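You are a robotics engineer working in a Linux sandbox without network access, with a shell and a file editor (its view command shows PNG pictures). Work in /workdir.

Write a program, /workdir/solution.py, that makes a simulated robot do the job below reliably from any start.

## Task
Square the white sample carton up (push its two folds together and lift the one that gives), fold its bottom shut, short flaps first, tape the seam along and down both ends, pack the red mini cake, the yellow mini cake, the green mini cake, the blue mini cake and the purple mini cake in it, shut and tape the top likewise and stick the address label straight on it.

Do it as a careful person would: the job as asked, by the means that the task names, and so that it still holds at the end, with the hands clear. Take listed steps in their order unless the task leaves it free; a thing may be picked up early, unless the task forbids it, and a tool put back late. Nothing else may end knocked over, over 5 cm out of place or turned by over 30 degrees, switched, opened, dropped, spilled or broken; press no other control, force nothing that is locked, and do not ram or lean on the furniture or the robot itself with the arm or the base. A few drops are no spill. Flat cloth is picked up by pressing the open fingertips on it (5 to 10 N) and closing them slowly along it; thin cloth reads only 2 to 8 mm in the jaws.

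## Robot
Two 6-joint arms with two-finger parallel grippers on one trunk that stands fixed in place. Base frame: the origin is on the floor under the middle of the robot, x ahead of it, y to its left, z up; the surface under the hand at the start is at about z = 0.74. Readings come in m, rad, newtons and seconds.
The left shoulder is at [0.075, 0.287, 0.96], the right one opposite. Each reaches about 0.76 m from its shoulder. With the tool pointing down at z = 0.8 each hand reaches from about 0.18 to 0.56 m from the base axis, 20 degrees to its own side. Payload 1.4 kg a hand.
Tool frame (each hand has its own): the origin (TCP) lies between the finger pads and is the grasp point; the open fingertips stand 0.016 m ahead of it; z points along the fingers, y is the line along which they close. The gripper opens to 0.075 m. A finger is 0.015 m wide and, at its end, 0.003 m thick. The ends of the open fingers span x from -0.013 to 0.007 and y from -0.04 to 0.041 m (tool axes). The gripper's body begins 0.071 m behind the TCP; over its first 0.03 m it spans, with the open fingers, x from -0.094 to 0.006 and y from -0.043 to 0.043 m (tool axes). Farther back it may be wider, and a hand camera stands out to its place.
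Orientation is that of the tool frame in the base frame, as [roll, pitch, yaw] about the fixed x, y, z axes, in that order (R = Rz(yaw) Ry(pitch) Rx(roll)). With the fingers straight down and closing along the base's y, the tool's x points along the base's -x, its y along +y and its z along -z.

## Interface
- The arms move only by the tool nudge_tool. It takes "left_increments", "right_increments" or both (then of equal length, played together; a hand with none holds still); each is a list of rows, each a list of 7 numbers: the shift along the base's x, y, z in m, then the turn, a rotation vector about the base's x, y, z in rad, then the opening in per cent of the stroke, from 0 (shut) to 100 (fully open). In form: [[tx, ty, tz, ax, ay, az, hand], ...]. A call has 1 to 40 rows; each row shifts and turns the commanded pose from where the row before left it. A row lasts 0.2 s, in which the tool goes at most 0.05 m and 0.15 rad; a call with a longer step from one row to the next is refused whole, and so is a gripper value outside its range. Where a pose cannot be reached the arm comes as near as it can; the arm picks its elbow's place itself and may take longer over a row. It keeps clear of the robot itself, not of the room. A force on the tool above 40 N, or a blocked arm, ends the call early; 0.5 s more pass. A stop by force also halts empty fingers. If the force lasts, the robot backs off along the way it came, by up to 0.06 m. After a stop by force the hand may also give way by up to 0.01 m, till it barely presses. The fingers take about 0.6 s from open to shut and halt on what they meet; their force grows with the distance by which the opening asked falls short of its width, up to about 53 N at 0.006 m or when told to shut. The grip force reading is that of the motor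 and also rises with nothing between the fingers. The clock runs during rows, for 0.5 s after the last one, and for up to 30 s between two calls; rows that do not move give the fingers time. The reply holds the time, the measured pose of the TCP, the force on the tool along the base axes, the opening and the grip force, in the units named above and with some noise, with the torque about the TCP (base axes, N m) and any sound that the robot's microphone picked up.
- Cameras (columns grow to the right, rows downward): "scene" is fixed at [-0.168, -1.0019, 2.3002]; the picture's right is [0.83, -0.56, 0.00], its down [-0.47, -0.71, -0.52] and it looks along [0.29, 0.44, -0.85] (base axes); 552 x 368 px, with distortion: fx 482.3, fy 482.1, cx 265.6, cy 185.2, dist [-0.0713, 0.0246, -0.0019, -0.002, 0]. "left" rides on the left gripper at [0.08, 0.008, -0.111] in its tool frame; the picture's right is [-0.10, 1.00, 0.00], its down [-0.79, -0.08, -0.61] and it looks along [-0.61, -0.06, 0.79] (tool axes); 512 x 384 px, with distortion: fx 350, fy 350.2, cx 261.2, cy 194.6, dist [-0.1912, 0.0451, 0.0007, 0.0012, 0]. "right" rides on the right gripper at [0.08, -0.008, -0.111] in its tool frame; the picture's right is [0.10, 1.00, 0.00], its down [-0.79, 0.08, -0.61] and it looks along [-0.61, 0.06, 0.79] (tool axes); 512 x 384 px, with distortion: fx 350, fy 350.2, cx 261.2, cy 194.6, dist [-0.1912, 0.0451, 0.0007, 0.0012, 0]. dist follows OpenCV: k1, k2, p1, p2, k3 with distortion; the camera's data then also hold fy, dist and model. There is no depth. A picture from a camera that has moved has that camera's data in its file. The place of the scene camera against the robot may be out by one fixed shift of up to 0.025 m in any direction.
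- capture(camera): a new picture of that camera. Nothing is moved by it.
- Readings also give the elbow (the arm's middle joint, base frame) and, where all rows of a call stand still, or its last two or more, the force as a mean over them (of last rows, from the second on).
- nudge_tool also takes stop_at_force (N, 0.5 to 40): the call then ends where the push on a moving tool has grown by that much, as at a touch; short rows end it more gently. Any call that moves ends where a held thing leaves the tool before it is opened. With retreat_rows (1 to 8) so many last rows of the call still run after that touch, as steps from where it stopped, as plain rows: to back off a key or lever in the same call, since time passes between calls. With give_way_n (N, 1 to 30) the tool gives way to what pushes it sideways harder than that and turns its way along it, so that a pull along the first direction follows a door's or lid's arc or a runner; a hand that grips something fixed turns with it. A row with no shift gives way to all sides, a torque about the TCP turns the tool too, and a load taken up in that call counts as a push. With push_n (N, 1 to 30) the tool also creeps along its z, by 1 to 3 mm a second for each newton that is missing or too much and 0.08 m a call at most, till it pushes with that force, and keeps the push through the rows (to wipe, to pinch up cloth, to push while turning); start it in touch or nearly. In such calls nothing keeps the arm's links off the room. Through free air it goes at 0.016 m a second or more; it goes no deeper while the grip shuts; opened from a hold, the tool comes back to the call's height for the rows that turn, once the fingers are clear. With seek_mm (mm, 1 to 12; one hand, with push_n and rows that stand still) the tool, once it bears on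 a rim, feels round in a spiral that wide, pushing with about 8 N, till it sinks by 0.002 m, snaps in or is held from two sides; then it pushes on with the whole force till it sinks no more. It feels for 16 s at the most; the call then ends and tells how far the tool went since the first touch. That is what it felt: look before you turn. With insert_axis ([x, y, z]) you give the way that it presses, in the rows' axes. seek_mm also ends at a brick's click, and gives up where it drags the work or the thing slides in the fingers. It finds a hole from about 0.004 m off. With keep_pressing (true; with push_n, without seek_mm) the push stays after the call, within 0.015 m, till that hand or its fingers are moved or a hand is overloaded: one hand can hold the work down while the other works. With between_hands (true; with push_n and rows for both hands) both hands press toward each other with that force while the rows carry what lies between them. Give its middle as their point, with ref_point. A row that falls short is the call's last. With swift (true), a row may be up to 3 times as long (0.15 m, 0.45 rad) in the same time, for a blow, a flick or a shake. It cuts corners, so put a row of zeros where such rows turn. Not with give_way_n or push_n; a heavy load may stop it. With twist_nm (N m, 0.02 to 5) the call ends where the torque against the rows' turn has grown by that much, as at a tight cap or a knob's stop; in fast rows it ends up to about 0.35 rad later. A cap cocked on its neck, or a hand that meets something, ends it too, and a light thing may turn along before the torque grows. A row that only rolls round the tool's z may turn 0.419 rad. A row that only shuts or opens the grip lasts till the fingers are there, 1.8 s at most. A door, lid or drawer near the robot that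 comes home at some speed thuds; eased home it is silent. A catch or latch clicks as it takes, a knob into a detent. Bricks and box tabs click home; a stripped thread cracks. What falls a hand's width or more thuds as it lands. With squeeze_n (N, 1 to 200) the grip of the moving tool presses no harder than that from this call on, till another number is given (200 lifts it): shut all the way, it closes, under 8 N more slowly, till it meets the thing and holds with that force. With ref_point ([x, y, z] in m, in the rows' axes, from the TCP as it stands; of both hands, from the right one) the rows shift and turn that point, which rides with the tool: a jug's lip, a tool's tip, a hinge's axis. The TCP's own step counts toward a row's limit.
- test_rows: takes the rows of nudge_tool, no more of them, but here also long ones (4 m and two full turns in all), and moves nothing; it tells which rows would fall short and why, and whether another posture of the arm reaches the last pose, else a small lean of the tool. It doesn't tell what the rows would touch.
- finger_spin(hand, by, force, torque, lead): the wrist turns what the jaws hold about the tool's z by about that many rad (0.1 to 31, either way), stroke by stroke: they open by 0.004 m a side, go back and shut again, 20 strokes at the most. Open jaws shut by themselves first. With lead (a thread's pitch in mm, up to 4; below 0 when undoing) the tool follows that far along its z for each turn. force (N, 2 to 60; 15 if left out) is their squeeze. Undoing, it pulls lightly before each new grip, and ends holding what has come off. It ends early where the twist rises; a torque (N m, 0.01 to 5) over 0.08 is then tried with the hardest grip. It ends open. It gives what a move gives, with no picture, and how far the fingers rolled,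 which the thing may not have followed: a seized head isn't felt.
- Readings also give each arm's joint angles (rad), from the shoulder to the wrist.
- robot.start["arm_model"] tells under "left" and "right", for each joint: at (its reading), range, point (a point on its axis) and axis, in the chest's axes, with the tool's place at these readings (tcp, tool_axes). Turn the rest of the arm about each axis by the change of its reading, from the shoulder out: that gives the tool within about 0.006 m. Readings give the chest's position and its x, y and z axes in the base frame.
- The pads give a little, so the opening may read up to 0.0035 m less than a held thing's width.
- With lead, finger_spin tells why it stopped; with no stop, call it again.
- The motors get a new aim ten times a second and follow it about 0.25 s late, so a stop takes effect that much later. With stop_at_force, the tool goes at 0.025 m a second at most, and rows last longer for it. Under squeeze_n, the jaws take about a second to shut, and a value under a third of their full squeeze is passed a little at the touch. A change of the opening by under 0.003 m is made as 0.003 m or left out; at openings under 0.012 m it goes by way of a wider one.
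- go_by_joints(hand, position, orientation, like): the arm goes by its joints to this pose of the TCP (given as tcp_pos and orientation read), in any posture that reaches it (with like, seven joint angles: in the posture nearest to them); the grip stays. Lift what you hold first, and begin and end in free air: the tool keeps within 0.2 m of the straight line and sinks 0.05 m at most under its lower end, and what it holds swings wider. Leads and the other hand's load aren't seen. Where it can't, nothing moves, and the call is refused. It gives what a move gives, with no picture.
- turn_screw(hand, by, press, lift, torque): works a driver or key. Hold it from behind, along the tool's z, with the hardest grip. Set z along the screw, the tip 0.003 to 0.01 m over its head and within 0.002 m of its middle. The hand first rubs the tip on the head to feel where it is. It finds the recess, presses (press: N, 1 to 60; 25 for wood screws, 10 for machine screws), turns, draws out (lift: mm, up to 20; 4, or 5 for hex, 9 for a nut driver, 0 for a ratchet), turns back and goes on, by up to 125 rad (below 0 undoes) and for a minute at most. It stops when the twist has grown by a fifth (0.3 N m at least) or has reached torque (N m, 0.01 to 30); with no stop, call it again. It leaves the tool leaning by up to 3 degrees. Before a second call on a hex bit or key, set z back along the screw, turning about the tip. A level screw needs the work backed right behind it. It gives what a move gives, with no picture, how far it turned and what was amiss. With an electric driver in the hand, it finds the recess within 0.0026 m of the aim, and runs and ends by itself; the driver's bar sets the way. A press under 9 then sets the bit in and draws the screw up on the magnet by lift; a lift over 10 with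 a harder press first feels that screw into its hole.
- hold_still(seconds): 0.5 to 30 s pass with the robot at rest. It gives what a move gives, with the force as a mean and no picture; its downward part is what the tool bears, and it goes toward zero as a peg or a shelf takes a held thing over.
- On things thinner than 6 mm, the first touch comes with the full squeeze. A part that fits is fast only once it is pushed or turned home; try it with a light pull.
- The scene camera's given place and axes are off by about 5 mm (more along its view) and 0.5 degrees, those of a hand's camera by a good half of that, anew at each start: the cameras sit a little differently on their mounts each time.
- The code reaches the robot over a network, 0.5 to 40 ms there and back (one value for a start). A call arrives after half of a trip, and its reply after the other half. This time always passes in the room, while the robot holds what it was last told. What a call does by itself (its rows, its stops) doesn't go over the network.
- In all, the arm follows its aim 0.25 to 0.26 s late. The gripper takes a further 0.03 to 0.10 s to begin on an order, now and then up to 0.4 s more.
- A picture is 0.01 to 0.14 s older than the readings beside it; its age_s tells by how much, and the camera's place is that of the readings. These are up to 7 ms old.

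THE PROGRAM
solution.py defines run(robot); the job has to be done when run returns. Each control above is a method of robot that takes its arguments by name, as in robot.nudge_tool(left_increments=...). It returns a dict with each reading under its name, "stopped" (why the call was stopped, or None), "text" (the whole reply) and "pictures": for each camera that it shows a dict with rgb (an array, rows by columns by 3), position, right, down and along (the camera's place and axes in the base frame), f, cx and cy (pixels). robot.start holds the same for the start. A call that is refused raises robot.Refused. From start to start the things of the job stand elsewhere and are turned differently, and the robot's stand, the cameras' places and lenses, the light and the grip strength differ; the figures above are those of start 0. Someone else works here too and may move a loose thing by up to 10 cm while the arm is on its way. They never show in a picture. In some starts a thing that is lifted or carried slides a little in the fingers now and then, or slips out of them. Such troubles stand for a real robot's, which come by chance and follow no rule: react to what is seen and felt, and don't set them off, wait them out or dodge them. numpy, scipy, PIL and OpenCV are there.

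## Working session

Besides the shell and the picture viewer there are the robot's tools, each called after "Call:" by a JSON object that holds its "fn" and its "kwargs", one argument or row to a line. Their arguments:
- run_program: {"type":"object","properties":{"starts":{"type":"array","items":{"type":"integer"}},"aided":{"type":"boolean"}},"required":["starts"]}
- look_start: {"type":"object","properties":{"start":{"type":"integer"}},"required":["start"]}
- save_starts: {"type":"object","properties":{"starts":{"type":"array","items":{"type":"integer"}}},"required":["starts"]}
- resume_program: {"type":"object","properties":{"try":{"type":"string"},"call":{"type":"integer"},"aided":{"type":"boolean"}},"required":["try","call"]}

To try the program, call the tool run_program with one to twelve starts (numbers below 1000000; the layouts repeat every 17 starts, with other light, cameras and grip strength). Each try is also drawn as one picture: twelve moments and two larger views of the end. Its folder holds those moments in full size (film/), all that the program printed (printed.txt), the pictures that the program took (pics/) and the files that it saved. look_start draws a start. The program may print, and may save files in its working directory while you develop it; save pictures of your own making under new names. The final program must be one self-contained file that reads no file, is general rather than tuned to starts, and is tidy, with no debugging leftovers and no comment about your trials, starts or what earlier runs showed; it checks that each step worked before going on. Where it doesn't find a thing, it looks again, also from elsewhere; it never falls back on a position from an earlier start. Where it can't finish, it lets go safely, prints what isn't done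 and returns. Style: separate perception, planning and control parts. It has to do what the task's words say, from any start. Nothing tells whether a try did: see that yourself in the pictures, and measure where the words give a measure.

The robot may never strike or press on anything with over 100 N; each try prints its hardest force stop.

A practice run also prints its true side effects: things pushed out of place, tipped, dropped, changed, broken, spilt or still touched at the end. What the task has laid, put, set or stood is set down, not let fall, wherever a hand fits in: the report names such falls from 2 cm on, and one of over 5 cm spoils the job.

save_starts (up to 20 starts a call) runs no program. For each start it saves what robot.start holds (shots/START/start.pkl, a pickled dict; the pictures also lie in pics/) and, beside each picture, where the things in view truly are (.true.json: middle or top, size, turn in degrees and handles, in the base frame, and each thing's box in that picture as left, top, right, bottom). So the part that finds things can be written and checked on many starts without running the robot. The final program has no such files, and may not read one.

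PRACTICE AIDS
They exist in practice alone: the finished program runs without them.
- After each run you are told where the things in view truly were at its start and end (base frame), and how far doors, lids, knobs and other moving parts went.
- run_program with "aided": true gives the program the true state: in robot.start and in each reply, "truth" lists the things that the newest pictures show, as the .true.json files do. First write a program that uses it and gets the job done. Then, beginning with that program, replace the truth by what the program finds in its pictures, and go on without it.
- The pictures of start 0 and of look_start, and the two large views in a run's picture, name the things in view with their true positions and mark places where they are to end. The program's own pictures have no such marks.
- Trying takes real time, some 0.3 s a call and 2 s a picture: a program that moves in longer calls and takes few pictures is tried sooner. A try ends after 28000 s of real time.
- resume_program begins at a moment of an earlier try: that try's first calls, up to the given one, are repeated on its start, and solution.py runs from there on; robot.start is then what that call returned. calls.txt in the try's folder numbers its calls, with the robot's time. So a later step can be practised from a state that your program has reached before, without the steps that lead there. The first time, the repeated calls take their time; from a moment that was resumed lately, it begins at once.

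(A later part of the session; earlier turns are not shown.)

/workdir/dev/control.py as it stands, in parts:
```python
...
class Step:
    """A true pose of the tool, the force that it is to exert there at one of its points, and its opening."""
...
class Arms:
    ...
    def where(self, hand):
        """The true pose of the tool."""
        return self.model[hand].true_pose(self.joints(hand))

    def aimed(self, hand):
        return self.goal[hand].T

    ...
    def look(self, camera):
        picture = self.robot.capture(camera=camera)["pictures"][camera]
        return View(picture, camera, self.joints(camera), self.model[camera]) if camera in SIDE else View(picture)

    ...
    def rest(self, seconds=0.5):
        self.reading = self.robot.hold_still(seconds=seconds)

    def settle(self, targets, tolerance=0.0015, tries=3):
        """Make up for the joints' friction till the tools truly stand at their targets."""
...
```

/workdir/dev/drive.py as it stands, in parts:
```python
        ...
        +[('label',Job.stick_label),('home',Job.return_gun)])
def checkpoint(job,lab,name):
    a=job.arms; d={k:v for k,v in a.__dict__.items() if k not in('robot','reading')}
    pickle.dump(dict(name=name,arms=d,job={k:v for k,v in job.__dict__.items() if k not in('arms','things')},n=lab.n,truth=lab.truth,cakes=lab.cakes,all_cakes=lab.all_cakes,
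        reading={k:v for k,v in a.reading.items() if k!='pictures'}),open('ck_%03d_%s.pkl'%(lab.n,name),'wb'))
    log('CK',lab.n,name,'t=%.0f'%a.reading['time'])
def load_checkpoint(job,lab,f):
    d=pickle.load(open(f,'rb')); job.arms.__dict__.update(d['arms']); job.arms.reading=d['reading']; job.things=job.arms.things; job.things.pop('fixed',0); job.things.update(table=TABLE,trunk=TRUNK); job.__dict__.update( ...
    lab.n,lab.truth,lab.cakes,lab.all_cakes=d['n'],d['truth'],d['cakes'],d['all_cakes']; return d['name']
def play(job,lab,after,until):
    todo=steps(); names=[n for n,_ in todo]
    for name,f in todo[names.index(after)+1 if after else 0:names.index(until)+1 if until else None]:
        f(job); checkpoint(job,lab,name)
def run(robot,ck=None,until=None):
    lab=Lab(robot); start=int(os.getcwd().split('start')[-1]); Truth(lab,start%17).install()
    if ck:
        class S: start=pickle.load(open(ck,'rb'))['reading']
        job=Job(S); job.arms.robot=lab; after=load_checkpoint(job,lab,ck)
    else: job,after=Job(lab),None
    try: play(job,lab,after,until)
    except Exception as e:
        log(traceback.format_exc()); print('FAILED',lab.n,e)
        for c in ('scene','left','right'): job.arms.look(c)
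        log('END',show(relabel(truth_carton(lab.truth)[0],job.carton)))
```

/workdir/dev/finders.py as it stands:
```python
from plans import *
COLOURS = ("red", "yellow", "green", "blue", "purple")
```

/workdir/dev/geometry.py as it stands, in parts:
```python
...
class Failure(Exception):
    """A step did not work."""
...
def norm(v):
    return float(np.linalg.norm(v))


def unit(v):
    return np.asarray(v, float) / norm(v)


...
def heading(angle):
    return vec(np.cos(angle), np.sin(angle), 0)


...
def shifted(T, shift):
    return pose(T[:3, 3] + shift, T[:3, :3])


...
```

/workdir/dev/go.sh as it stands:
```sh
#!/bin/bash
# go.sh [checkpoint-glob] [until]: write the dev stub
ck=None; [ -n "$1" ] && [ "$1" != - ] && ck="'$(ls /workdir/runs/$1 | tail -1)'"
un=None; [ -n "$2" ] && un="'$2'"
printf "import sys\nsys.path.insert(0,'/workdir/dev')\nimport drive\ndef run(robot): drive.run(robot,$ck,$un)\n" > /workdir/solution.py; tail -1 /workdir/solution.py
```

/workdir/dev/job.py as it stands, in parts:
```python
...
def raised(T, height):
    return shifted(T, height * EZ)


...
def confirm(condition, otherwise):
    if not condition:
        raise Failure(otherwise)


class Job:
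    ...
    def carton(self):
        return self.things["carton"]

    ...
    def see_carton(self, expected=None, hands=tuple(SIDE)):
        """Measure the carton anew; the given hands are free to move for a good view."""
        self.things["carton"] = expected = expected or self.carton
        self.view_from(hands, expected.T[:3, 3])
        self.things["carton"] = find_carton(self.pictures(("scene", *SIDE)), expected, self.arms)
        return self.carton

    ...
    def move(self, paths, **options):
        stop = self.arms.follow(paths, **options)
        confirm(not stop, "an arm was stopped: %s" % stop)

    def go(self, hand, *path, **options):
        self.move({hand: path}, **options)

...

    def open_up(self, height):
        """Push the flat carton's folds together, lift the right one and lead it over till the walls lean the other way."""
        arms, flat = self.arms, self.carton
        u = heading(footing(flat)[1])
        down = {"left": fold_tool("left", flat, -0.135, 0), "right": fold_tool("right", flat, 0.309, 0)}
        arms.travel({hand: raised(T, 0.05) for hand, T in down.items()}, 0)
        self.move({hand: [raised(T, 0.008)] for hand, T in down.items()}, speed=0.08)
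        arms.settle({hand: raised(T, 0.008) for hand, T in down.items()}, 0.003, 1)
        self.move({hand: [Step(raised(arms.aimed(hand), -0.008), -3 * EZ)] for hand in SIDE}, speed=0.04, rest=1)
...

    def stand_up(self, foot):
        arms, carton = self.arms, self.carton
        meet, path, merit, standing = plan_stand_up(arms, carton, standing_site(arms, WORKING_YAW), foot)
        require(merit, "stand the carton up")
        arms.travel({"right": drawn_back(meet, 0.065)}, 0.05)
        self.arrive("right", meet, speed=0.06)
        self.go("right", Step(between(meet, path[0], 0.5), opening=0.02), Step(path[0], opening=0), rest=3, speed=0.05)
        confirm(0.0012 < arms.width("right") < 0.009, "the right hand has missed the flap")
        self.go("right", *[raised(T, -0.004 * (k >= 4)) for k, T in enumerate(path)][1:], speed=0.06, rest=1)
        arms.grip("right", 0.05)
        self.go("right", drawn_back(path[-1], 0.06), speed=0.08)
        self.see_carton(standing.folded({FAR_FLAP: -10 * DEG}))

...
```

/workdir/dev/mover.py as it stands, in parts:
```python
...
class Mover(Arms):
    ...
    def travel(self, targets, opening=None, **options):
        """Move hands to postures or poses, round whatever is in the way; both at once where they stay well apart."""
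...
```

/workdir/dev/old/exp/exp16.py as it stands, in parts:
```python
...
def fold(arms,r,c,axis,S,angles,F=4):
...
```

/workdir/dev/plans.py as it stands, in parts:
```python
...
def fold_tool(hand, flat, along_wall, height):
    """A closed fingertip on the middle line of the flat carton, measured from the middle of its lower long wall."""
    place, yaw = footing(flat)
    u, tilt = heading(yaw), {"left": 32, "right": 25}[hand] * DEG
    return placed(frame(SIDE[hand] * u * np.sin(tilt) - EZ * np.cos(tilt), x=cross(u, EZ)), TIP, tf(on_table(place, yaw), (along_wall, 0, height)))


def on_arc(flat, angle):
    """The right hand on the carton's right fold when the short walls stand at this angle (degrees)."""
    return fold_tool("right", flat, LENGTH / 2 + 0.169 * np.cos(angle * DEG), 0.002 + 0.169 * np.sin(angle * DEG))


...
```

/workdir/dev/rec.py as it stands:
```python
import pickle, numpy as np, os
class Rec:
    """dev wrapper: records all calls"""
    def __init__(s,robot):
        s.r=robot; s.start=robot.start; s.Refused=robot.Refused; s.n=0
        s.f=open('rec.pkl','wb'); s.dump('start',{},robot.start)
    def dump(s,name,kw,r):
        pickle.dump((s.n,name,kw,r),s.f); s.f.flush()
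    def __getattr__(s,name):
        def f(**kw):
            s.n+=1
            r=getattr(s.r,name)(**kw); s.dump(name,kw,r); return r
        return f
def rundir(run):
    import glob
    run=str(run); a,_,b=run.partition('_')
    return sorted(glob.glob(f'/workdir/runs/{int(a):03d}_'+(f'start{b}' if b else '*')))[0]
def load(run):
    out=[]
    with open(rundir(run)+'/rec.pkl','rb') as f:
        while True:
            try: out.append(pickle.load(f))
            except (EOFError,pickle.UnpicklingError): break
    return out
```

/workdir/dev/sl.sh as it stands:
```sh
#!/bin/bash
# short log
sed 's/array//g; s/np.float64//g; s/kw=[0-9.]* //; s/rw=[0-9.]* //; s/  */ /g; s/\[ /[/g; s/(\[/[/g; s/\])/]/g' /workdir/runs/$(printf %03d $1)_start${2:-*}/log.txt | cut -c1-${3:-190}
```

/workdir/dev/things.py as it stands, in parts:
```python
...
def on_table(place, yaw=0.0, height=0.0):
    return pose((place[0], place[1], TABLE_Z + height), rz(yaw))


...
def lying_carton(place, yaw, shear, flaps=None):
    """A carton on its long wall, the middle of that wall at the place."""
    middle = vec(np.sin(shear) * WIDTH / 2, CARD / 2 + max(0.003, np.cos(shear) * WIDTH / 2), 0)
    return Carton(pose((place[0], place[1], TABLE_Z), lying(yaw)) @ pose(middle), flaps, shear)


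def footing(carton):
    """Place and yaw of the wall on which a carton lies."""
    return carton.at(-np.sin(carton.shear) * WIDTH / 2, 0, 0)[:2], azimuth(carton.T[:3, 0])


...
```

```bash
cd /workdir/dev; ./sl.sh 45 15 | grep -v '^ '; python trace.py 45_15 78 116 | cut -c1-150 | sed 's/LRNF.*x^/x^/; s/z\[[^]]*\]//'; ./sl.sh 45 3 | grep -v '^ '|tail -7
```

```text
CK 52 survey t=42
CAKE 56 yellow [0.253, -0.013, 0.76] [0. 0.]
GUN 73 [0. 0. 0. 0. 0. 0.]
SEE 94 at [0.327 -0.313 0.747] yaw -101.4 z[-0.98 0.2 -0.01] shear 88.0 LRNF 0 0 0 0 / 0 0 0 0 off [-8. 3. 2. -0. -0. -1.] fit 0.0086
CK 94 room t=112
SEE 119 at [0.331 -0.246 0.827] yaw -105.2 z[-0.97 0.26 0. ] shear 13.6 LRNF 0 -1 0 2 / 1 0 0 0 off [-13. -18. -2. 0. 0. -4.] fit 0.0021
Traceback (most recent call last):
geometry.Failure: the carton is not square

END at [0.332 -0.246 0.827] yaw -105.2 z[-0.96 0.26 -0.02] shear 13.6 LRNF 0 -1 0 2 / 1 0 0 0
78 l[267 29 814] w75 r*[466 -556 772] w22 [0.302 -0.281 0.747] yaw -96.8  shear 88.0 x^-0
79 l[267 29 814] w75 r*[469 -618 785] w22 [0.302 -0.281 0.747] yaw -96.8  shear 88.0 x^-1
80 l[267 29 814] w75 r*[471 -619 772] w22 [0.302 -0.281 0.747] yaw -96.8  shear 88.0 x^-1
81 l[267 29 814] w75 r*[467 -617 753] w22 [0.302 -0.281 0.747] yaw -96.8  shear 88.0 x^-1
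82 l[267 29 814] w75 r*[462 -615 746] w50 [0.302 -0.281 0.747] yaw -96.8  shear 88.0 x^-1
83 l[267 29 814] w75 r*[465 -613 801] w50 [0.302 -0.281 0.747] yaw -96.8  shear 88.0 x^-1
84 l*[314 -180 791] w0 r*[294 -361 788] w0 [0.302 -0.28 0.748] yaw -97.0  shear 88.0 x^-0
85 l*[311 -176 747] w0 r*[295 -360 750] w0 [0.302 -0.281 0.748] yaw -97.0  shear 88.0 x^-0
86 l*[321 -186 748] w0 r*[302 -371 751] w0 [0.307 -0.29 0.747] yaw -97.3  shear 88.0 x^-0
87 l*[336 -202 748] w0 r*[313 -383 751] w0 [0.317 -0.302 0.747] yaw -98.9  shear 88.0 x^-0
88 l*[352 -216 748] w0 r*[322 -394 751] w0 [0.327 -0.313 0.747] yaw -101.4  shear 88.0 x^-0
89 l*[351 -212 774] w0 r*[319 -392 787] w0 [0.327 -0.313 0.747] yaw -101.4  shear 88.0 x^-0
90 l*[326 -140 944] w75 r*[242 -389 989] w75 [0.327 -0.313 0.747] yaw -101.5  shear 88.0 x^-0
91 l[326 -140 944] w75 r[242 -389 989] w75 [0.327 -0.313 0.747] yaw -101.5  shear 88.0 x^-0
95 l*[373 -98 796] w0 r*[283 -529 792] w0 [0.327 -0.312 0.748] yaw -101.4  shear 88.0 x^-0
96 l*[372 -97 755] w0 r*[286 -534 753] w0 [0.327 -0.312 0.747] yaw -101.4  shear 88.0 x^-0
97 l*[371 -97 749] w0 r*[283 -531 749] w0 [0.327 -0.312 0.747] yaw -101.5  shear 88.0 x^-0
98 l*[369 -93 738] w0 r*[285 -534 739] w0 [0.327 -0.312 0.747] yaw -101.4  shear 88.0 x^-0
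99 l[369 -93 738] w0 r*[282 -527 743] w0 [0.327 -0.312 0.747] yaw -101.4  shear 88.0 x^-0
100 l[369 -93 738] w0 r*[284 -527 746] w0 [0.327 -0.312 0.748] yaw -101.4  shear 88.0 x^-0
101 l[368 -93 738] w0 r*[284 -523 746] w0 [0.327 -0.312 0.748] yaw -101.4  shear 88.0 x^-0
102 l[369 -93 738] w0 r*[284 -523 746] w0 [0.327 -0.312 0.748] yaw -101.4  shear 88.0 x^-0
103 l[369 -93 738] w0 r*[285 -523 746] w0 [0.327 -0.312 0.748] yaw -101.4  shear 88.0 x^-0
104 l*[366 -106 738] w0 r*[287 -505 747] w0 [0.328 -0.306 0.747] yaw -101.8  shear 88.0 x^-0
105 l*[366 -109 740] w0 r*[288 -504 748] w0 [0.328 -0.306 0.747] yaw -102.0  shear 87.7 x^-0
106 l*[365 -113 742] w0 r*[287 -498 749] w0 [0.328 -0.306 0.748] yaw -102.0  shear 87.4 x^-0
107 l*[365 -113 742] w0 r*[286 -498 757] w0 [0.328 -0.306 0.751] yaw -102.1  shear 84.9 x^-0
108 l*[365 -113 742] w0 r*[285 -494 773] w0 [0.327 -0.304 0.76] yaw -102.4  shear 79.3 x^-0
109 l*[365 -110 740] w0 r*[292 -468 844] w0 [0.331 -0.289 0.796] yaw -102.4  shear 52.6 x^-0
110 l*[367 -108 740] w0 r*[305 -403 898] w0 [0.338 -0.255 0.824] yaw -102.4  shear 21.9 x^-1
111 l*[368 -107 739] w0 r*[331 -300 902] w0 [0.342 -0.212 0.828] yaw -105.7  shear -23.4 x^-2
112 l*[390 8 851] w0 r*[332 -294 896] w0 [0.343 -0.207 0.821] yaw -104.9  shear -24.5 x^0
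113 l[390 8 850] w0 r*[346 -231 862] w0 [0.352 -0.169 0.804] yaw -105.3  shear -45.0 x^0
114 l[390 8 850] w0 r*[319 -350 957] w0 [0.331 -0.245 0.827] yaw -105.3  shear 13.1 x^-0
115 l*[274 -49 1012] w75 r*[261 -289 1002] w75 [0.331 -0.246 0.827] yaw -105.2  shear 13.6 x^-0
116 l[273 -48 1012] w75 r[261 -289 1002] w75 [0.331 -0.246 0.827] yaw -105.2  shear 13.6 x^-0
CK 104 room t=124
TEXT 121 the left forearm leant on something, up to 4 N
SEE 129 at [0.374 -0.235 0.826] yaw -90.6 z[-1. 0.01 0. ] shear 14.4 LRNF 0 0 0 0 / 1 0 0 0 off [2. -23. -2. 0. 0. -3.] fit 0.0021
Traceback (most recent call last):
geometry.Failure: the carton is not square

END at [0.374 -0.235 0.826] yaw -90.4 z[-1. 0.01 0. ] shear 14.4 LRNF 0 0 0 0 / 1 0 0 0
```

```bash
cd /workdir/dev; ./sl.sh 14 3 | sed 's/np.int64//; s/ktf[^ ]* //; s/fbf[^ ]* //; s/rbf[^ ]* //;s/ltf[^ ]* //' | awk '{print $1,$2,$3,$4,$5}' | tr '\n' ';' | cut -c1-1800; python trace.py 45_3 119 124 | cut -c1-150
```

```text
start [88] lw=112.2 [0.374, -0.226,;(112, 8) [89] lw=112.4 [0.374,;((116), 6) [92] lw=118.5 [0.374,;((120), 6) [93] lw=122.2 [0.374,;((124), 6) [94] lw=125.2 [0.374,;((128), 6) [95] lw=128.7 [0.374,;(128, 6) [96] lw=128.7 [0.374,;held [97] lw=128.7 [0.374, -0.226,;((124), 2) [98] lw=126.1 [0.374,;((120), 2) [99] lw=122.5 [0.374,;((116), 2) [100] lw=118.5 [0.374,;((112), 2) [101] lw=114.3 [0.374,;((108), 2) [102] lw=110.0 [0.374,;((104), 2) [103] lw=105.0 [0.374,;(104, 6) [104] lw=104.9 [0.374,;((116), 6) [105] lw=116.6 [0.374,;((120), 6) [106] lw=120.4 [0.374,;((124), 6) [107] lw=124.3 [0.374,;((128), 6) [108] lw=128.5 [0.374,;(128, 6) [109] lw=128.6 [0.374,;held [110] lw=128.6 [0.374, -0.226,;((124), 2) [111] lw=126.1 [0.374,;((120), 2) [112] lw=122.7 [0.374,;((116), 2) [113] lw=118.6 [0.374,;((112), 2) [114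] lw=114.6 [0.374,;((108), 2) [115] lw=110.0 [0.374,;((104), 2) [116] lw=105.4 [0.374,;(104, 6) [117] lw=105.4 [0.374,;((116), 6) [118] lw=117.7 [0.374,;((120), 6) [119] lw=121.6 [0.374,;((124), 6) [120] lw=125.0 [0.374,;((128), 6) [121] lw=128.6 [0.374,;((132), 6) [122] lw=132.6 [0.374,;((136), 6) [123] lw=135.0 [0.374,;((140), 6) [124] lw=135.0 [0.374,;((144), 6) [125] lw=135.0 [0.374,;(145, 6) [126] lw=135.0 [0.374,;held [127] lw=135.0 [0.374, -0.226,;((141), 2) [128] lw=135.0 [0.374,;((137), 2) [129] lw=135.0 [0.374,;((133), 2) [130] lw=132.9 [0.374,;((129), 2) [131] lw=130.4 [0.374,;((125), 2) [132] lw=126.6 [0.374,;((121), 2) [133] lw=123.0 [0.374,;((117), 2) [134] lw=118.9 [0.374,;((113), 2) [135] lw=114.7 [0.374,;((109), 2) [136] lw=110.4 [0.374,;((105), 2) [137] lw=106.2 [0.374,;(104, 6) [138] lw=105.2 [0.374,;ck over 138  ;(100, 0) [139] lw=97.6 [0.374,;(95, 0) [140] lw=93.8 [0.374,;(90, 0) [141] lw=93.1 [0.374,;(85, 0) [142] lw=93.1 [0.374,;(80, 0) [143] 
119 l*[371 -95 742] w0 r*[390 -465 837] w0 [0.381 -0.279 0.792] yaw -87.6 z[-1. -0.04 0.] shear 55.7 LRNF 0 0 0 0 / 0 0 0 0 x^-0
120 l*[370 -91 740] w0 r*[381 -395 897] w0 [0.378 -0.242 0.822] yaw -88.5 z[-1. -0.03 -0.] shear 22.8 LRNF 0 0 0 0 / 0 0 0 0 x^-0
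121 l*[374 -87 739] w0 r*[373 -286 903] w0 [0.377 -0.194 0.826] yaw -91.0 z[-1. 0.02 0.] shear -19.2 LRNF 0 0 0 0 / 1 0 0 0 x^-0
122 l*[363 26 857] w0 r*[374 -278 898] w0 [0.375 -0.189 0.822] yaw -90.4 z[-1. 0.01 -0.] shear -22.7 LRNF 0 0 0 0 / 1 0 0 0 x^0
123 l[362 26 857] w0 r*[374 -224 855] w0 [0.375 -0.155 0.803] yaw -90.6 z[-1. 0.01 0.] shear -45.0 LRNF 0 0 0 0 / 1 0 0 0 x^0
124 l[362 26 857] w0 r*[378 -339 958] w0 [0.374 -0.234 0.827] yaw -90.6 z[-1. 0.01 -0.] shear 13.9 LRNF 0 0 0 0 / 1 0 0 0 x^-0
```

```bash
cd /workdir/dev; python - <<'E'
s=open('job.py').read()
a=s.index("    def open_up("); b=s.index("    def stand_up(")
s=s[:a]+'''    def lead_fold(self, flat, *stages):
        """Lead the right fold along its arc through stages (angle, force), against the left fingertip on the other fold."""
        left, steps = fold_tool("left", flat, -0.125, 0), []
        for angle, force in stages:
            T = on_arc(flat, angle)
            push = force * unit(tf(left, TIP) - tf(T, TIP))
            steps.append((Step(left, -push * vec(1, 1, 0) - 2 * EZ), Step(T, push)))
        self.move(dict(zip(SIDE, zip(*steps))), speed=0.05)
        radius = norm(tf(self.arms.where("right"), TIP) - tf(on_table(*footing(flat)), (LENGTH / 2, 0, 0)))
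        confirm(radius > 0.145, "the fingertip has slipped off the fold")

    def buckle(self, flat, height):
        """Push the flat carton's folds together and lift the right one."""
        arms, u = self.arms, heading(footing(flat)[1])
        down = {"left": fold_tool("left", flat, -0.135, 0), "right": fold_tool("right", flat, 0.309, 0)}
        arms.travel({hand: raised(T, 0.05) for hand, T in down.items()}, 0)
        self.move({hand: [raised(T, 0.008)] for hand, T in down.items()}, speed=0.08)
        arms.settle({hand: raised(T, 0.008) for hand, T in down.items()}, 0.003, 1)
        self.move({hand: [Step(raised(arms.aimed(hand), -0.008), -3 * EZ)] for hand in SIDE}, speed=0.04, rest=1)
        height += tf(arms.where("right"), TIP)[2] - TABLE_Z
        self.go("right", raised(down["right"], height))
        arms.settle({"right": fold_tool("right", flat, 0.301, height)}, 0.0007, 4)
        left, right = fold_tool("left", flat, -0.125, 0), shifted(arms.aimed("right"), -0.009 * u)
        for force, lift in ((3, 0), (12, 0), (25, 0), (25, 0.007), (25, 0.02)):
            self.move({"left": [Step(left, force * u - 2 * EZ)], "right": [Step(raised(right, lift), -force * u)]}, speed=0.03)
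        self.lead_fold(flat, (15, 25), (25, 22), (35, 17))
        if norm(tf(arms.where("right"), TIP) - tf(arms.where("left"), TIP)) > 0.389:
            self.lead_fold(flat, (25, 12), (12, 8), (3, 6))
            raise Failure("the carton has not opened")

    def meet_fold(self, flat, angle):
        """Set the fingertips on both folds of a carton that stands partly open."""
        arms, u = self.arms, heading(footing(flat)[1])
        left, right = fold_tool("left", flat, -0.137, 0), on_arc(flat, angle)
        outward = unit(heading(footing(flat)[1]) * np.cos(angle * DEG / 2) + EZ * np.sin(angle * DEG / 2))
        arms.travel({"left": raised(shifted(left, -0.01 * u), 0.04), "right": shifted(right, 0.04 * outward)}, 0)
        self.move({"left": [raised(left, 0.006), Step(left, -2 * EZ)], "right": [shifted(right, 0.016 * outward)]}, speed=0.06)
        arms.settle({"right": shifted(right, 0.016 * outward)}, 0.001)
        self.lead_fold(flat, (angle, 3), (angle, np.interp(angle, (20, 60, 90), (20, 9, 6))))

    def lean_over(self, flat, angle, seconds):
        """Lead the walls from their angle over to the other side and keep them there, so that they spring back square."""
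        press = unit(-EZ - 0.22 * heading(footing(flat)[1]))
        self.lead_fold(flat, *[stage for stage in ((45, 13), (55, 10), (65, 8), (78, 6)) if stage[0] > angle], (max(angle, 90), 6))
        self.move({"left": [fold_tool("left", flat, -0.16, 0.04), fold_tool("left", flat, -0.24, 0.12)],
                   "right": [Step(on_arc(flat, 94), 8 * press), Step(on_arc(flat, 98), 11 * press)]})
        self.go("right", *[Step(on_arc(flat, angle), 10 * press) for angle in (108, 116, 124, 132, 137)], speed=0.05)
        self.arms.rest(seconds)
        self.go("right", *[Step(on_arc(flat, angle), 2 * press) for angle in (125, 112, 100)], raised(on_arc(flat, 94), 0.008),
                raised(on_arc(flat, 94), 0.05), speed=0.06)
        self.see_carton(lying_carton(*footing(flat), 0, flat.flaps))

    def square(self):
        for seconds in (10, 10, 20):
            angle = 90 - self.carton.shear / DEG
            if angle < 12:
                self.buckle(self.carton, 0.007)
            else:
                self.meet_fold(self.carton, angle)
            self.lean_over(self.carton, angle, seconds)
            if abs(self.carton.shear) < 3 * DEG:
                break
        confirm(abs(self.carton.shear) < 12 * DEG, "the carton is not square")

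'''+s[b:]
open('job.py','w').write(s)
s=open('drive.py').read()
s=s.replace("        f(job); checkpoint(job,lab,name)","        f(job); checkpoint(job,lab,name); job.last=name")
s=s.replace("        for c in ('scene','left','right'): job.arms.look(c)","        checkpoint(job,lab,getattr(job,'last',after),'_failed')\n        for c in ('scene','left','right'): job.arms.look(c)")
s=s.replace("def checkpoint(job,lab,name):","def checkpoint(job,lab,name,tag=''):").replace("'ck_%03d_%s.pkl'%(lab.n,name)","'ck_%03d_%s%s.pkl'%(lab.n,name,tag)")
s=s.replace("job.__dict__.update(d['job'])","job.__dict__.update(d['job']); job.last=d['name']")
open('drive.py','w').write(s)
E
python dry.py $(ls /workdir/runs/045_start3/ck_104*) stand;./go.sh '045_start3/ck_104*'
```

```text
square FAILED the carton has not opened []
total 18 s
def run(robot): drive.run(robot,'/workdir/runs/045_start3/ck_104_room.pkl',None)Traceback (most recent call last):
  File "/workdir/dev/dry.py", line 48, in dry
    try: f(job)
         ~^^^^^
  File "/workdir/dev/job.py", line 272, in square
    self.buckle(self.carton, 0.007)
    ~~~~~~~~~~~^^^^^^^^^^^^^^^^^^^^
  File "/workdir/dev/job.py", line 244, in buckle
    raise Failure("the carton has not opened")
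geometry.Failure: the carton has not opened
```

Call:
{"fn": "resume_program", "kwargs": {
  "try": "045_start3",
  "call": 104,
  "aided": true
}}

```text
start 3: the program ran to its end; ended at 248 s after 59 calls; force stops 0; side effects: none; picture: runs/046_start3/film.png
truly, at the start (base frame, m): white sample carton middle [0.372, -0.214, 0.742], turned -88.0 degrees; mini cake middle [0.294, 0.19, 0.76], turned 18.0 degrees; white sample carton inside top [0.327, -0.216, 0.828], turned -88.0 degrees; mini cake middle [0.327, 0.031, 0.76], turned -106.0 degrees; mini cake middle [0.42, -0.016, 0.76], turned -171.0 degrees; mini cake middle [0.541, -0.087, 0.76], turned 9.0 degrees; mini cake middle [0.376, 0.221, 0.76], turned -108.0 degrees; address label middle [0.537, 0.071, 0.815], turned -88.0 degrees; white sample carton left bottom flap middle [0.28, -0.183, 0.749], turned to 0.0 degrees (shut 90.0, open 0.0); white sample carton left wall middle [0.37, -0.179, 0.749], turned to 2.0 degrees (shut 90.0, open 0.0); white sample carton front bottom flap middle [0.278, -0.218, 0.742], turned to 0.0 degrees (shut 90.0, open 0.0); white sample carton left top flap middle [0.46, -0.175, 0.749], turned to 0.0 degrees (shut 90.0, open 0.0); white sample carton front top flap middle [0.465, -0.21, 0.742], turned to 0.0 degrees (shut 90.0, open 0.0); white sample carton back bottom flap middle [0.285, -0.388, 0.752], turned to 0.0 degrees (shut 90.0, open 0.0); white sample carton back wall middle [0.379, -0.384, 0.752], turned to 178.0 degrees (shut 90.0, open 0.0); white sample carton right bottom flap middle [0.29, -0.423, 0.745], turned to -0.0 degrees (shut 90.0, open 0.0)
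truly, at the end (base frame, m): white sample carton middle [0.374, -0.21, 0.742], turned -91.0 degrees; mini cake middle [0.294, 0.19, 0.76], turned 18.0 degrees; white sample carton inside top [0.329, -0.209, 0.828], turned -91.0 degrees; mini cake middle [0.327, 0.031, 0.76], turned -106.0 degrees; mini cake middle [0.42, 0.05, 0.76], turned 174.0 degrees; mini cake middle [0.376, 0.221, 0.76], turned -108.0 degrees; address label middle [0.537, 0.071, 0.815], turned -88.0 degrees; white sample carton back bottom flap middle [0.28, -0.197, 0.915], turned to 0.0 degrees (shut 90.0, open 0.0); white sample carton back wall middle [0.374, -0.199, 0.915], turned to 86.3 degrees (shut 90.0, open 0.0); white sample carton left bottom flap middle [0.286, -0.081, 0.828], turned to -0.0 degrees (shut 90.0, open 0.0); white sample carton right bottom flap middle [0.282, -0.325, 0.828], turned to 0.1 degrees (shut 90.0, open 0.0); white sample carton left wall middle [0.376, -0.083, 0.828], turned to 93.7 degrees (shut 90.0, open 0.0); white sample carton front bottom flap middle [0.28, -0.209, 0.742], turned to 0.5 degrees (shut 90.0, open 0.0); white sample carton right wall middle [0.372, -0.326, 0.829], turned to 93.7 degrees (shut 90.0, open 0.0); white sample carton left top flap middle [0.466, -0.085, 0.828], turned to 0.8 degrees (shut 90.0, open 0.0); white sample carton back top flap middle [0.468, -0.201, 0.915], turned to 0.0 degrees (shut 90.0, open 0.0)
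truly, parts that move: white sample carton left bottom flap turns from 90 (shut) to 0 (open) degrees: 0 at the start, 0 to 0 on the way, -0 at the end; white sample carton left wall turns from 90 (shut) to 0 (open) degrees: 2 at the start, 2 to 135 on the way, 93.7 at the end; white sample carton front bottom flap turns from 90 (shut) to 0 (open) degrees: 0 at the start, 0 to 0.5 on the way, 0.5 at the end; white sample carton left top flap turns from 90 (shut) to 0 (open) degrees: 0 at the start, 0 to 0.8 on the way, 0.8 at the end; white sample carton front top flap turns from 90 (shut) to 0 (open) degrees: 0 at the start, 0 to 0 on the way, 0 at the end; white sample carton back bottom flap turns from 90 (shut) to 0 (open) degrees: 0 at the start, 0 to 0 on the way, 0 at the end; white sample carton back wall turns from 90 (shut) to 0 (open) degrees: 178 at the start, 45 to 178 on the way, 86.3 at the end; white sample carton right bottom flap turns from 90 (shut) to 0 (open) degrees: -0 at the start, -0 to 0.1 on the way, 0.1 at the end
FAILED 160 an arm was stopped on its way: out of reach
```

```bash
cd /workdir/dev; ./sl.sh 46 3 260 | cut -c1-260; python trace.py 46_3 116 160 | cut -c1-150 | sed 's/LRNF.*x^/x^/; s/z\[[^]]*\]//; s/ w0//g'
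```

```text
SEE 128 at [0.375 -0.205 0.828] yaw -88.1 z[-1. -0.03 0. ] shear -3.0 LRNF 0 0 0 0 / 0 0 0 0 off [4. 7. -0. -0. 0. -1.] fit 0.0016
SEE 144 at [0.375 -0.205 0.828] yaw -89.5 z[-1. -0.01 0. ] shear -3.7 LRNF 0 0 0 0 / 0 0 0 0 off [-0. 4. -0. -0. 0. -1.] fit 0.0016
SEE 159 at [0.374 -0.205 0.828] yaw -91.0 z[-1. 0.02 0. ] shear -3.7 LRNF 0 0 0 0 / 1 0 0 0 off [-1. 6. -0. -0. 0. -1.] fit 0.0014
CK 159 square t=246
TEXT 160 right hand out of reach, approached as far as the arm can: row 6 (row 6: the arm would meet the robot's body; short by 0.009 m and 0.052 rad)
Traceback (most recent call last):
 File "/workdir/dev/drive.py", line 93, in run
 try: play(job,lab,after,until)
 ~~~~^^^^^^^^^^^^^^^^^^^^^
 File "/workdir/dev/drive.py", line 86, in play
 f(job); checkpoint(job,lab,name); job.last=name
 ~^^^^^
 File "/workdir/dev/drive.py", line 72, in <lambda>
 return [('survey',Job.survey),('room',Job.make_room),('square',Job.square),('stand',lambda j:j.stand_up(HEIGHT/2+FLAP)),('stage',Job.stage_gun)]+close('b')
 ~~~~~~~~~~^^^^^^^^^^^^^^^
 File "/workdir/dev/job.py", line 284, in stand_up
 arms.travel({"right": drawn_back(meet, 0.065)}, 0.05)
 ~~~~~~~~~~~^^^^^^^^^^^^^^^^^^^^^^^^^^^^^^^^^^^^^^^^^^
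 File "/workdir/dev/mover.py", line 78, in travel
 raise Failure("an arm was stopped on its way: %s" % stop)
geometry.Failure: an arm was stopped on its way: out of reach

CK 160 square t=248
END at [0.374 -0.205 0.828] yaw -91.0 z[-1. 0.02 -0. ] shear -3.7 LRNF 0 0 0 0 / 1 0 0 0
116 l*[370 -94 743] r*[384 -489 751] [0.376 -0.291 0.749] yaw -88.2  shear 86.9 x^-1
117 l*[372 -96 744] r*[391 -490 761] [0.38 -0.292 0.754] yaw -87.5  shear 83.3 x^-1
118 l*[372 -95 743] r*[391 -467 835] [0.382 -0.28 0.792] yaw -87.3  shear 56.0 x^-1
119 l*[370 -91 739] r*[376 -320 911] [0.376 -0.205 0.829] yaw -88.2  shear -3.8 x^-0
120 l*[364 26 857] r*[376 -302 907] [0.375 -0.195 0.827] yaw -88.1  shear -10.2 x^-0
121 l[363 30 855] r*[372 -220 854] [0.373 -0.15 0.804] yaw -88.1  shear -45.0 x^0
122 l[363 30 855] r[372 -220 854] [0.373 -0.15 0.804] yaw -88.1  shear -45.0 x^0
123 l[363 29 855] r*[376 -321 960] [0.375 -0.205 0.828] yaw -88.1  shear -3.1 x^0
124 l*[300 -30 1008] w75 r*[245 -325 1041] w75 [0.375 -0.205 0.828] yaw -88.1  shear -3.0 x^0
125 l[300 -30 1008] w75 r[245 -325 1041] w75 [0.375 -0.205 0.828] yaw -88.1  shear -3.0 x^0
129 l*[370 -61 782] r*[378 -351 941] [0.375 -0.205 0.828] yaw -88.1  shear -3.0 x^0
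130 l*[368 -64 738] r*[378 -337 920] [0.375 -0.205 0.828] yaw -88.1  shear -3.0 x^0
131 l[368 -64 738] r*[379 -333 921] [0.375 -0.205 0.828] yaw -88.1  shear -3.0 x^0
132 l[368 -64 738] r*[379 -333 921] [0.375 -0.205 0.828] yaw -88.1  shear -3.0 x^0
133 l[368 -64 738] r*[378 -333 921] [0.375 -0.205 0.828] yaw -88.1  shear -3.0 x^0
134 l*[373 -92 745] r*[376 -308 910] [0.375 -0.201 0.827] yaw -89.2  shear -9.1 x^0
135 l*[373 -92 745] r*[376 -308 910] [0.375 -0.201 0.827] yaw -89.2  shear -9.1 x^0
136 l*[368 29 856] r*[377 -298 906] [0.375 -0.195 0.827] yaw -89.2  shear -13.3 x^0
137 l[369 30 856] r*[376 -219 855] [0.375 -0.151 0.804] yaw -89.5  shear -45.0 x^0
138 l[369 30 856] r[376 -219 855] [0.375 -0.151 0.804] yaw -89.5  shear -45.0 x^0
139 l[369 30 856] r*[378 -318 960] [0.375 -0.205 0.828] yaw -89.5  shear -3.8 x^0
140 l*[303 -27 1009] w75 r*[248 -323 1041] w75 [0.375 -0.205 0.828] yaw -89.5  shear -3.7 x^0
141 l[303 -27 1009] w75 r[248 -323 1041] w75 [0.375 -0.205 0.828] yaw -89.5  shear -3.7 x^0
145 l*[372 -63 781] r*[375 -351 940] [0.375 -0.205 0.828] yaw -89.5  shear -3.7 x^0
146 l*[371 -67 738] r*[376 -336 921] [0.375 -0.205 0.828] yaw -89.5  shear -3.7 x^0
147 l[371 -67 738] r*[375 -333 920] [0.375 -0.205 0.828] yaw -89.5  shear -3.7 x^0
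148 l[371 -67 738] r*[376 -332 922] [0.375 -0.205 0.828] yaw -89.5  shear -3.7 x^0
149 l*[375 -95 745] r*[374 -310 910] [0.374 -0.204 0.828] yaw -90.7  shear -9.4 x^0
150 l*[375 -95 745] r*[374 -310 910] [0.374 -0.204 0.828] yaw -90.7  shear -9.4 x^0
151 l*[375 29 856] r*[376 -300 905] [0.374 -0.197 0.826] yaw -90.7  shear -14.1 x^0
152 l[374 30 856] r*[377 -220 855] [0.375 -0.151 0.804] yaw -90.9  shear -45.0 x^0
153 l[374 30 856] r[376 -219 855] [0.375 -0.15 0.804] yaw -90.9  shear -45.0 x^0
154 l[374 30 856] r*[375 -320 960] [0.374 -0.204 0.828] yaw -90.9  shear -3.8 x^0
155 l*[302 -28 1008] w75 r*[249 -323 1040] w75 [0.374 -0.205 0.828] yaw -91.0  shear -3.7 x^0
156 l[302 -28 1008] w75 r[249 -323 1040] w75 [0.374 -0.205 0.828] yaw -91.0  shear -3.7 x^0
160 l[302 -28 1008] w75 r*[221 -203 943] w50 [0.374 -0.205 0.828] yaw -91.0  shear -3.7 x^0
```

```bash
cd /workdir; wc -l dev/*.py; ls runs | tail -20
```

```text
   185 dev/control.py
     9 dev/crop.py
    98 dev/drive.py
    68 dev/dry.py
     2 dev/finders.py
   220 dev/geometry.py
   482 dev/job.py
    55 dev/lab.py
    46 dev/lab2.py
    28 dev/layouts.py
    14 dev/mont.py
    87 dev/mover.py
   135 dev/planning.py
   345 dev/plans.py
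    24 dev/rec.py
   124 dev/search.py
     7 dev/stub.py
    17 dev/survey.py
   156 dev/things.py
    21 dev/trace.py
   212 dev/views.py
  2335 total
029_start3
030_start3
031_start3
032_start3
033_start3
034_start3
035_start3
036_start3
037_start3
038_start3
039_start3
040_start3
041_start3
042_start3
043_start3
044_start15
044_start3
045_start15
045_start3
046_start3
```

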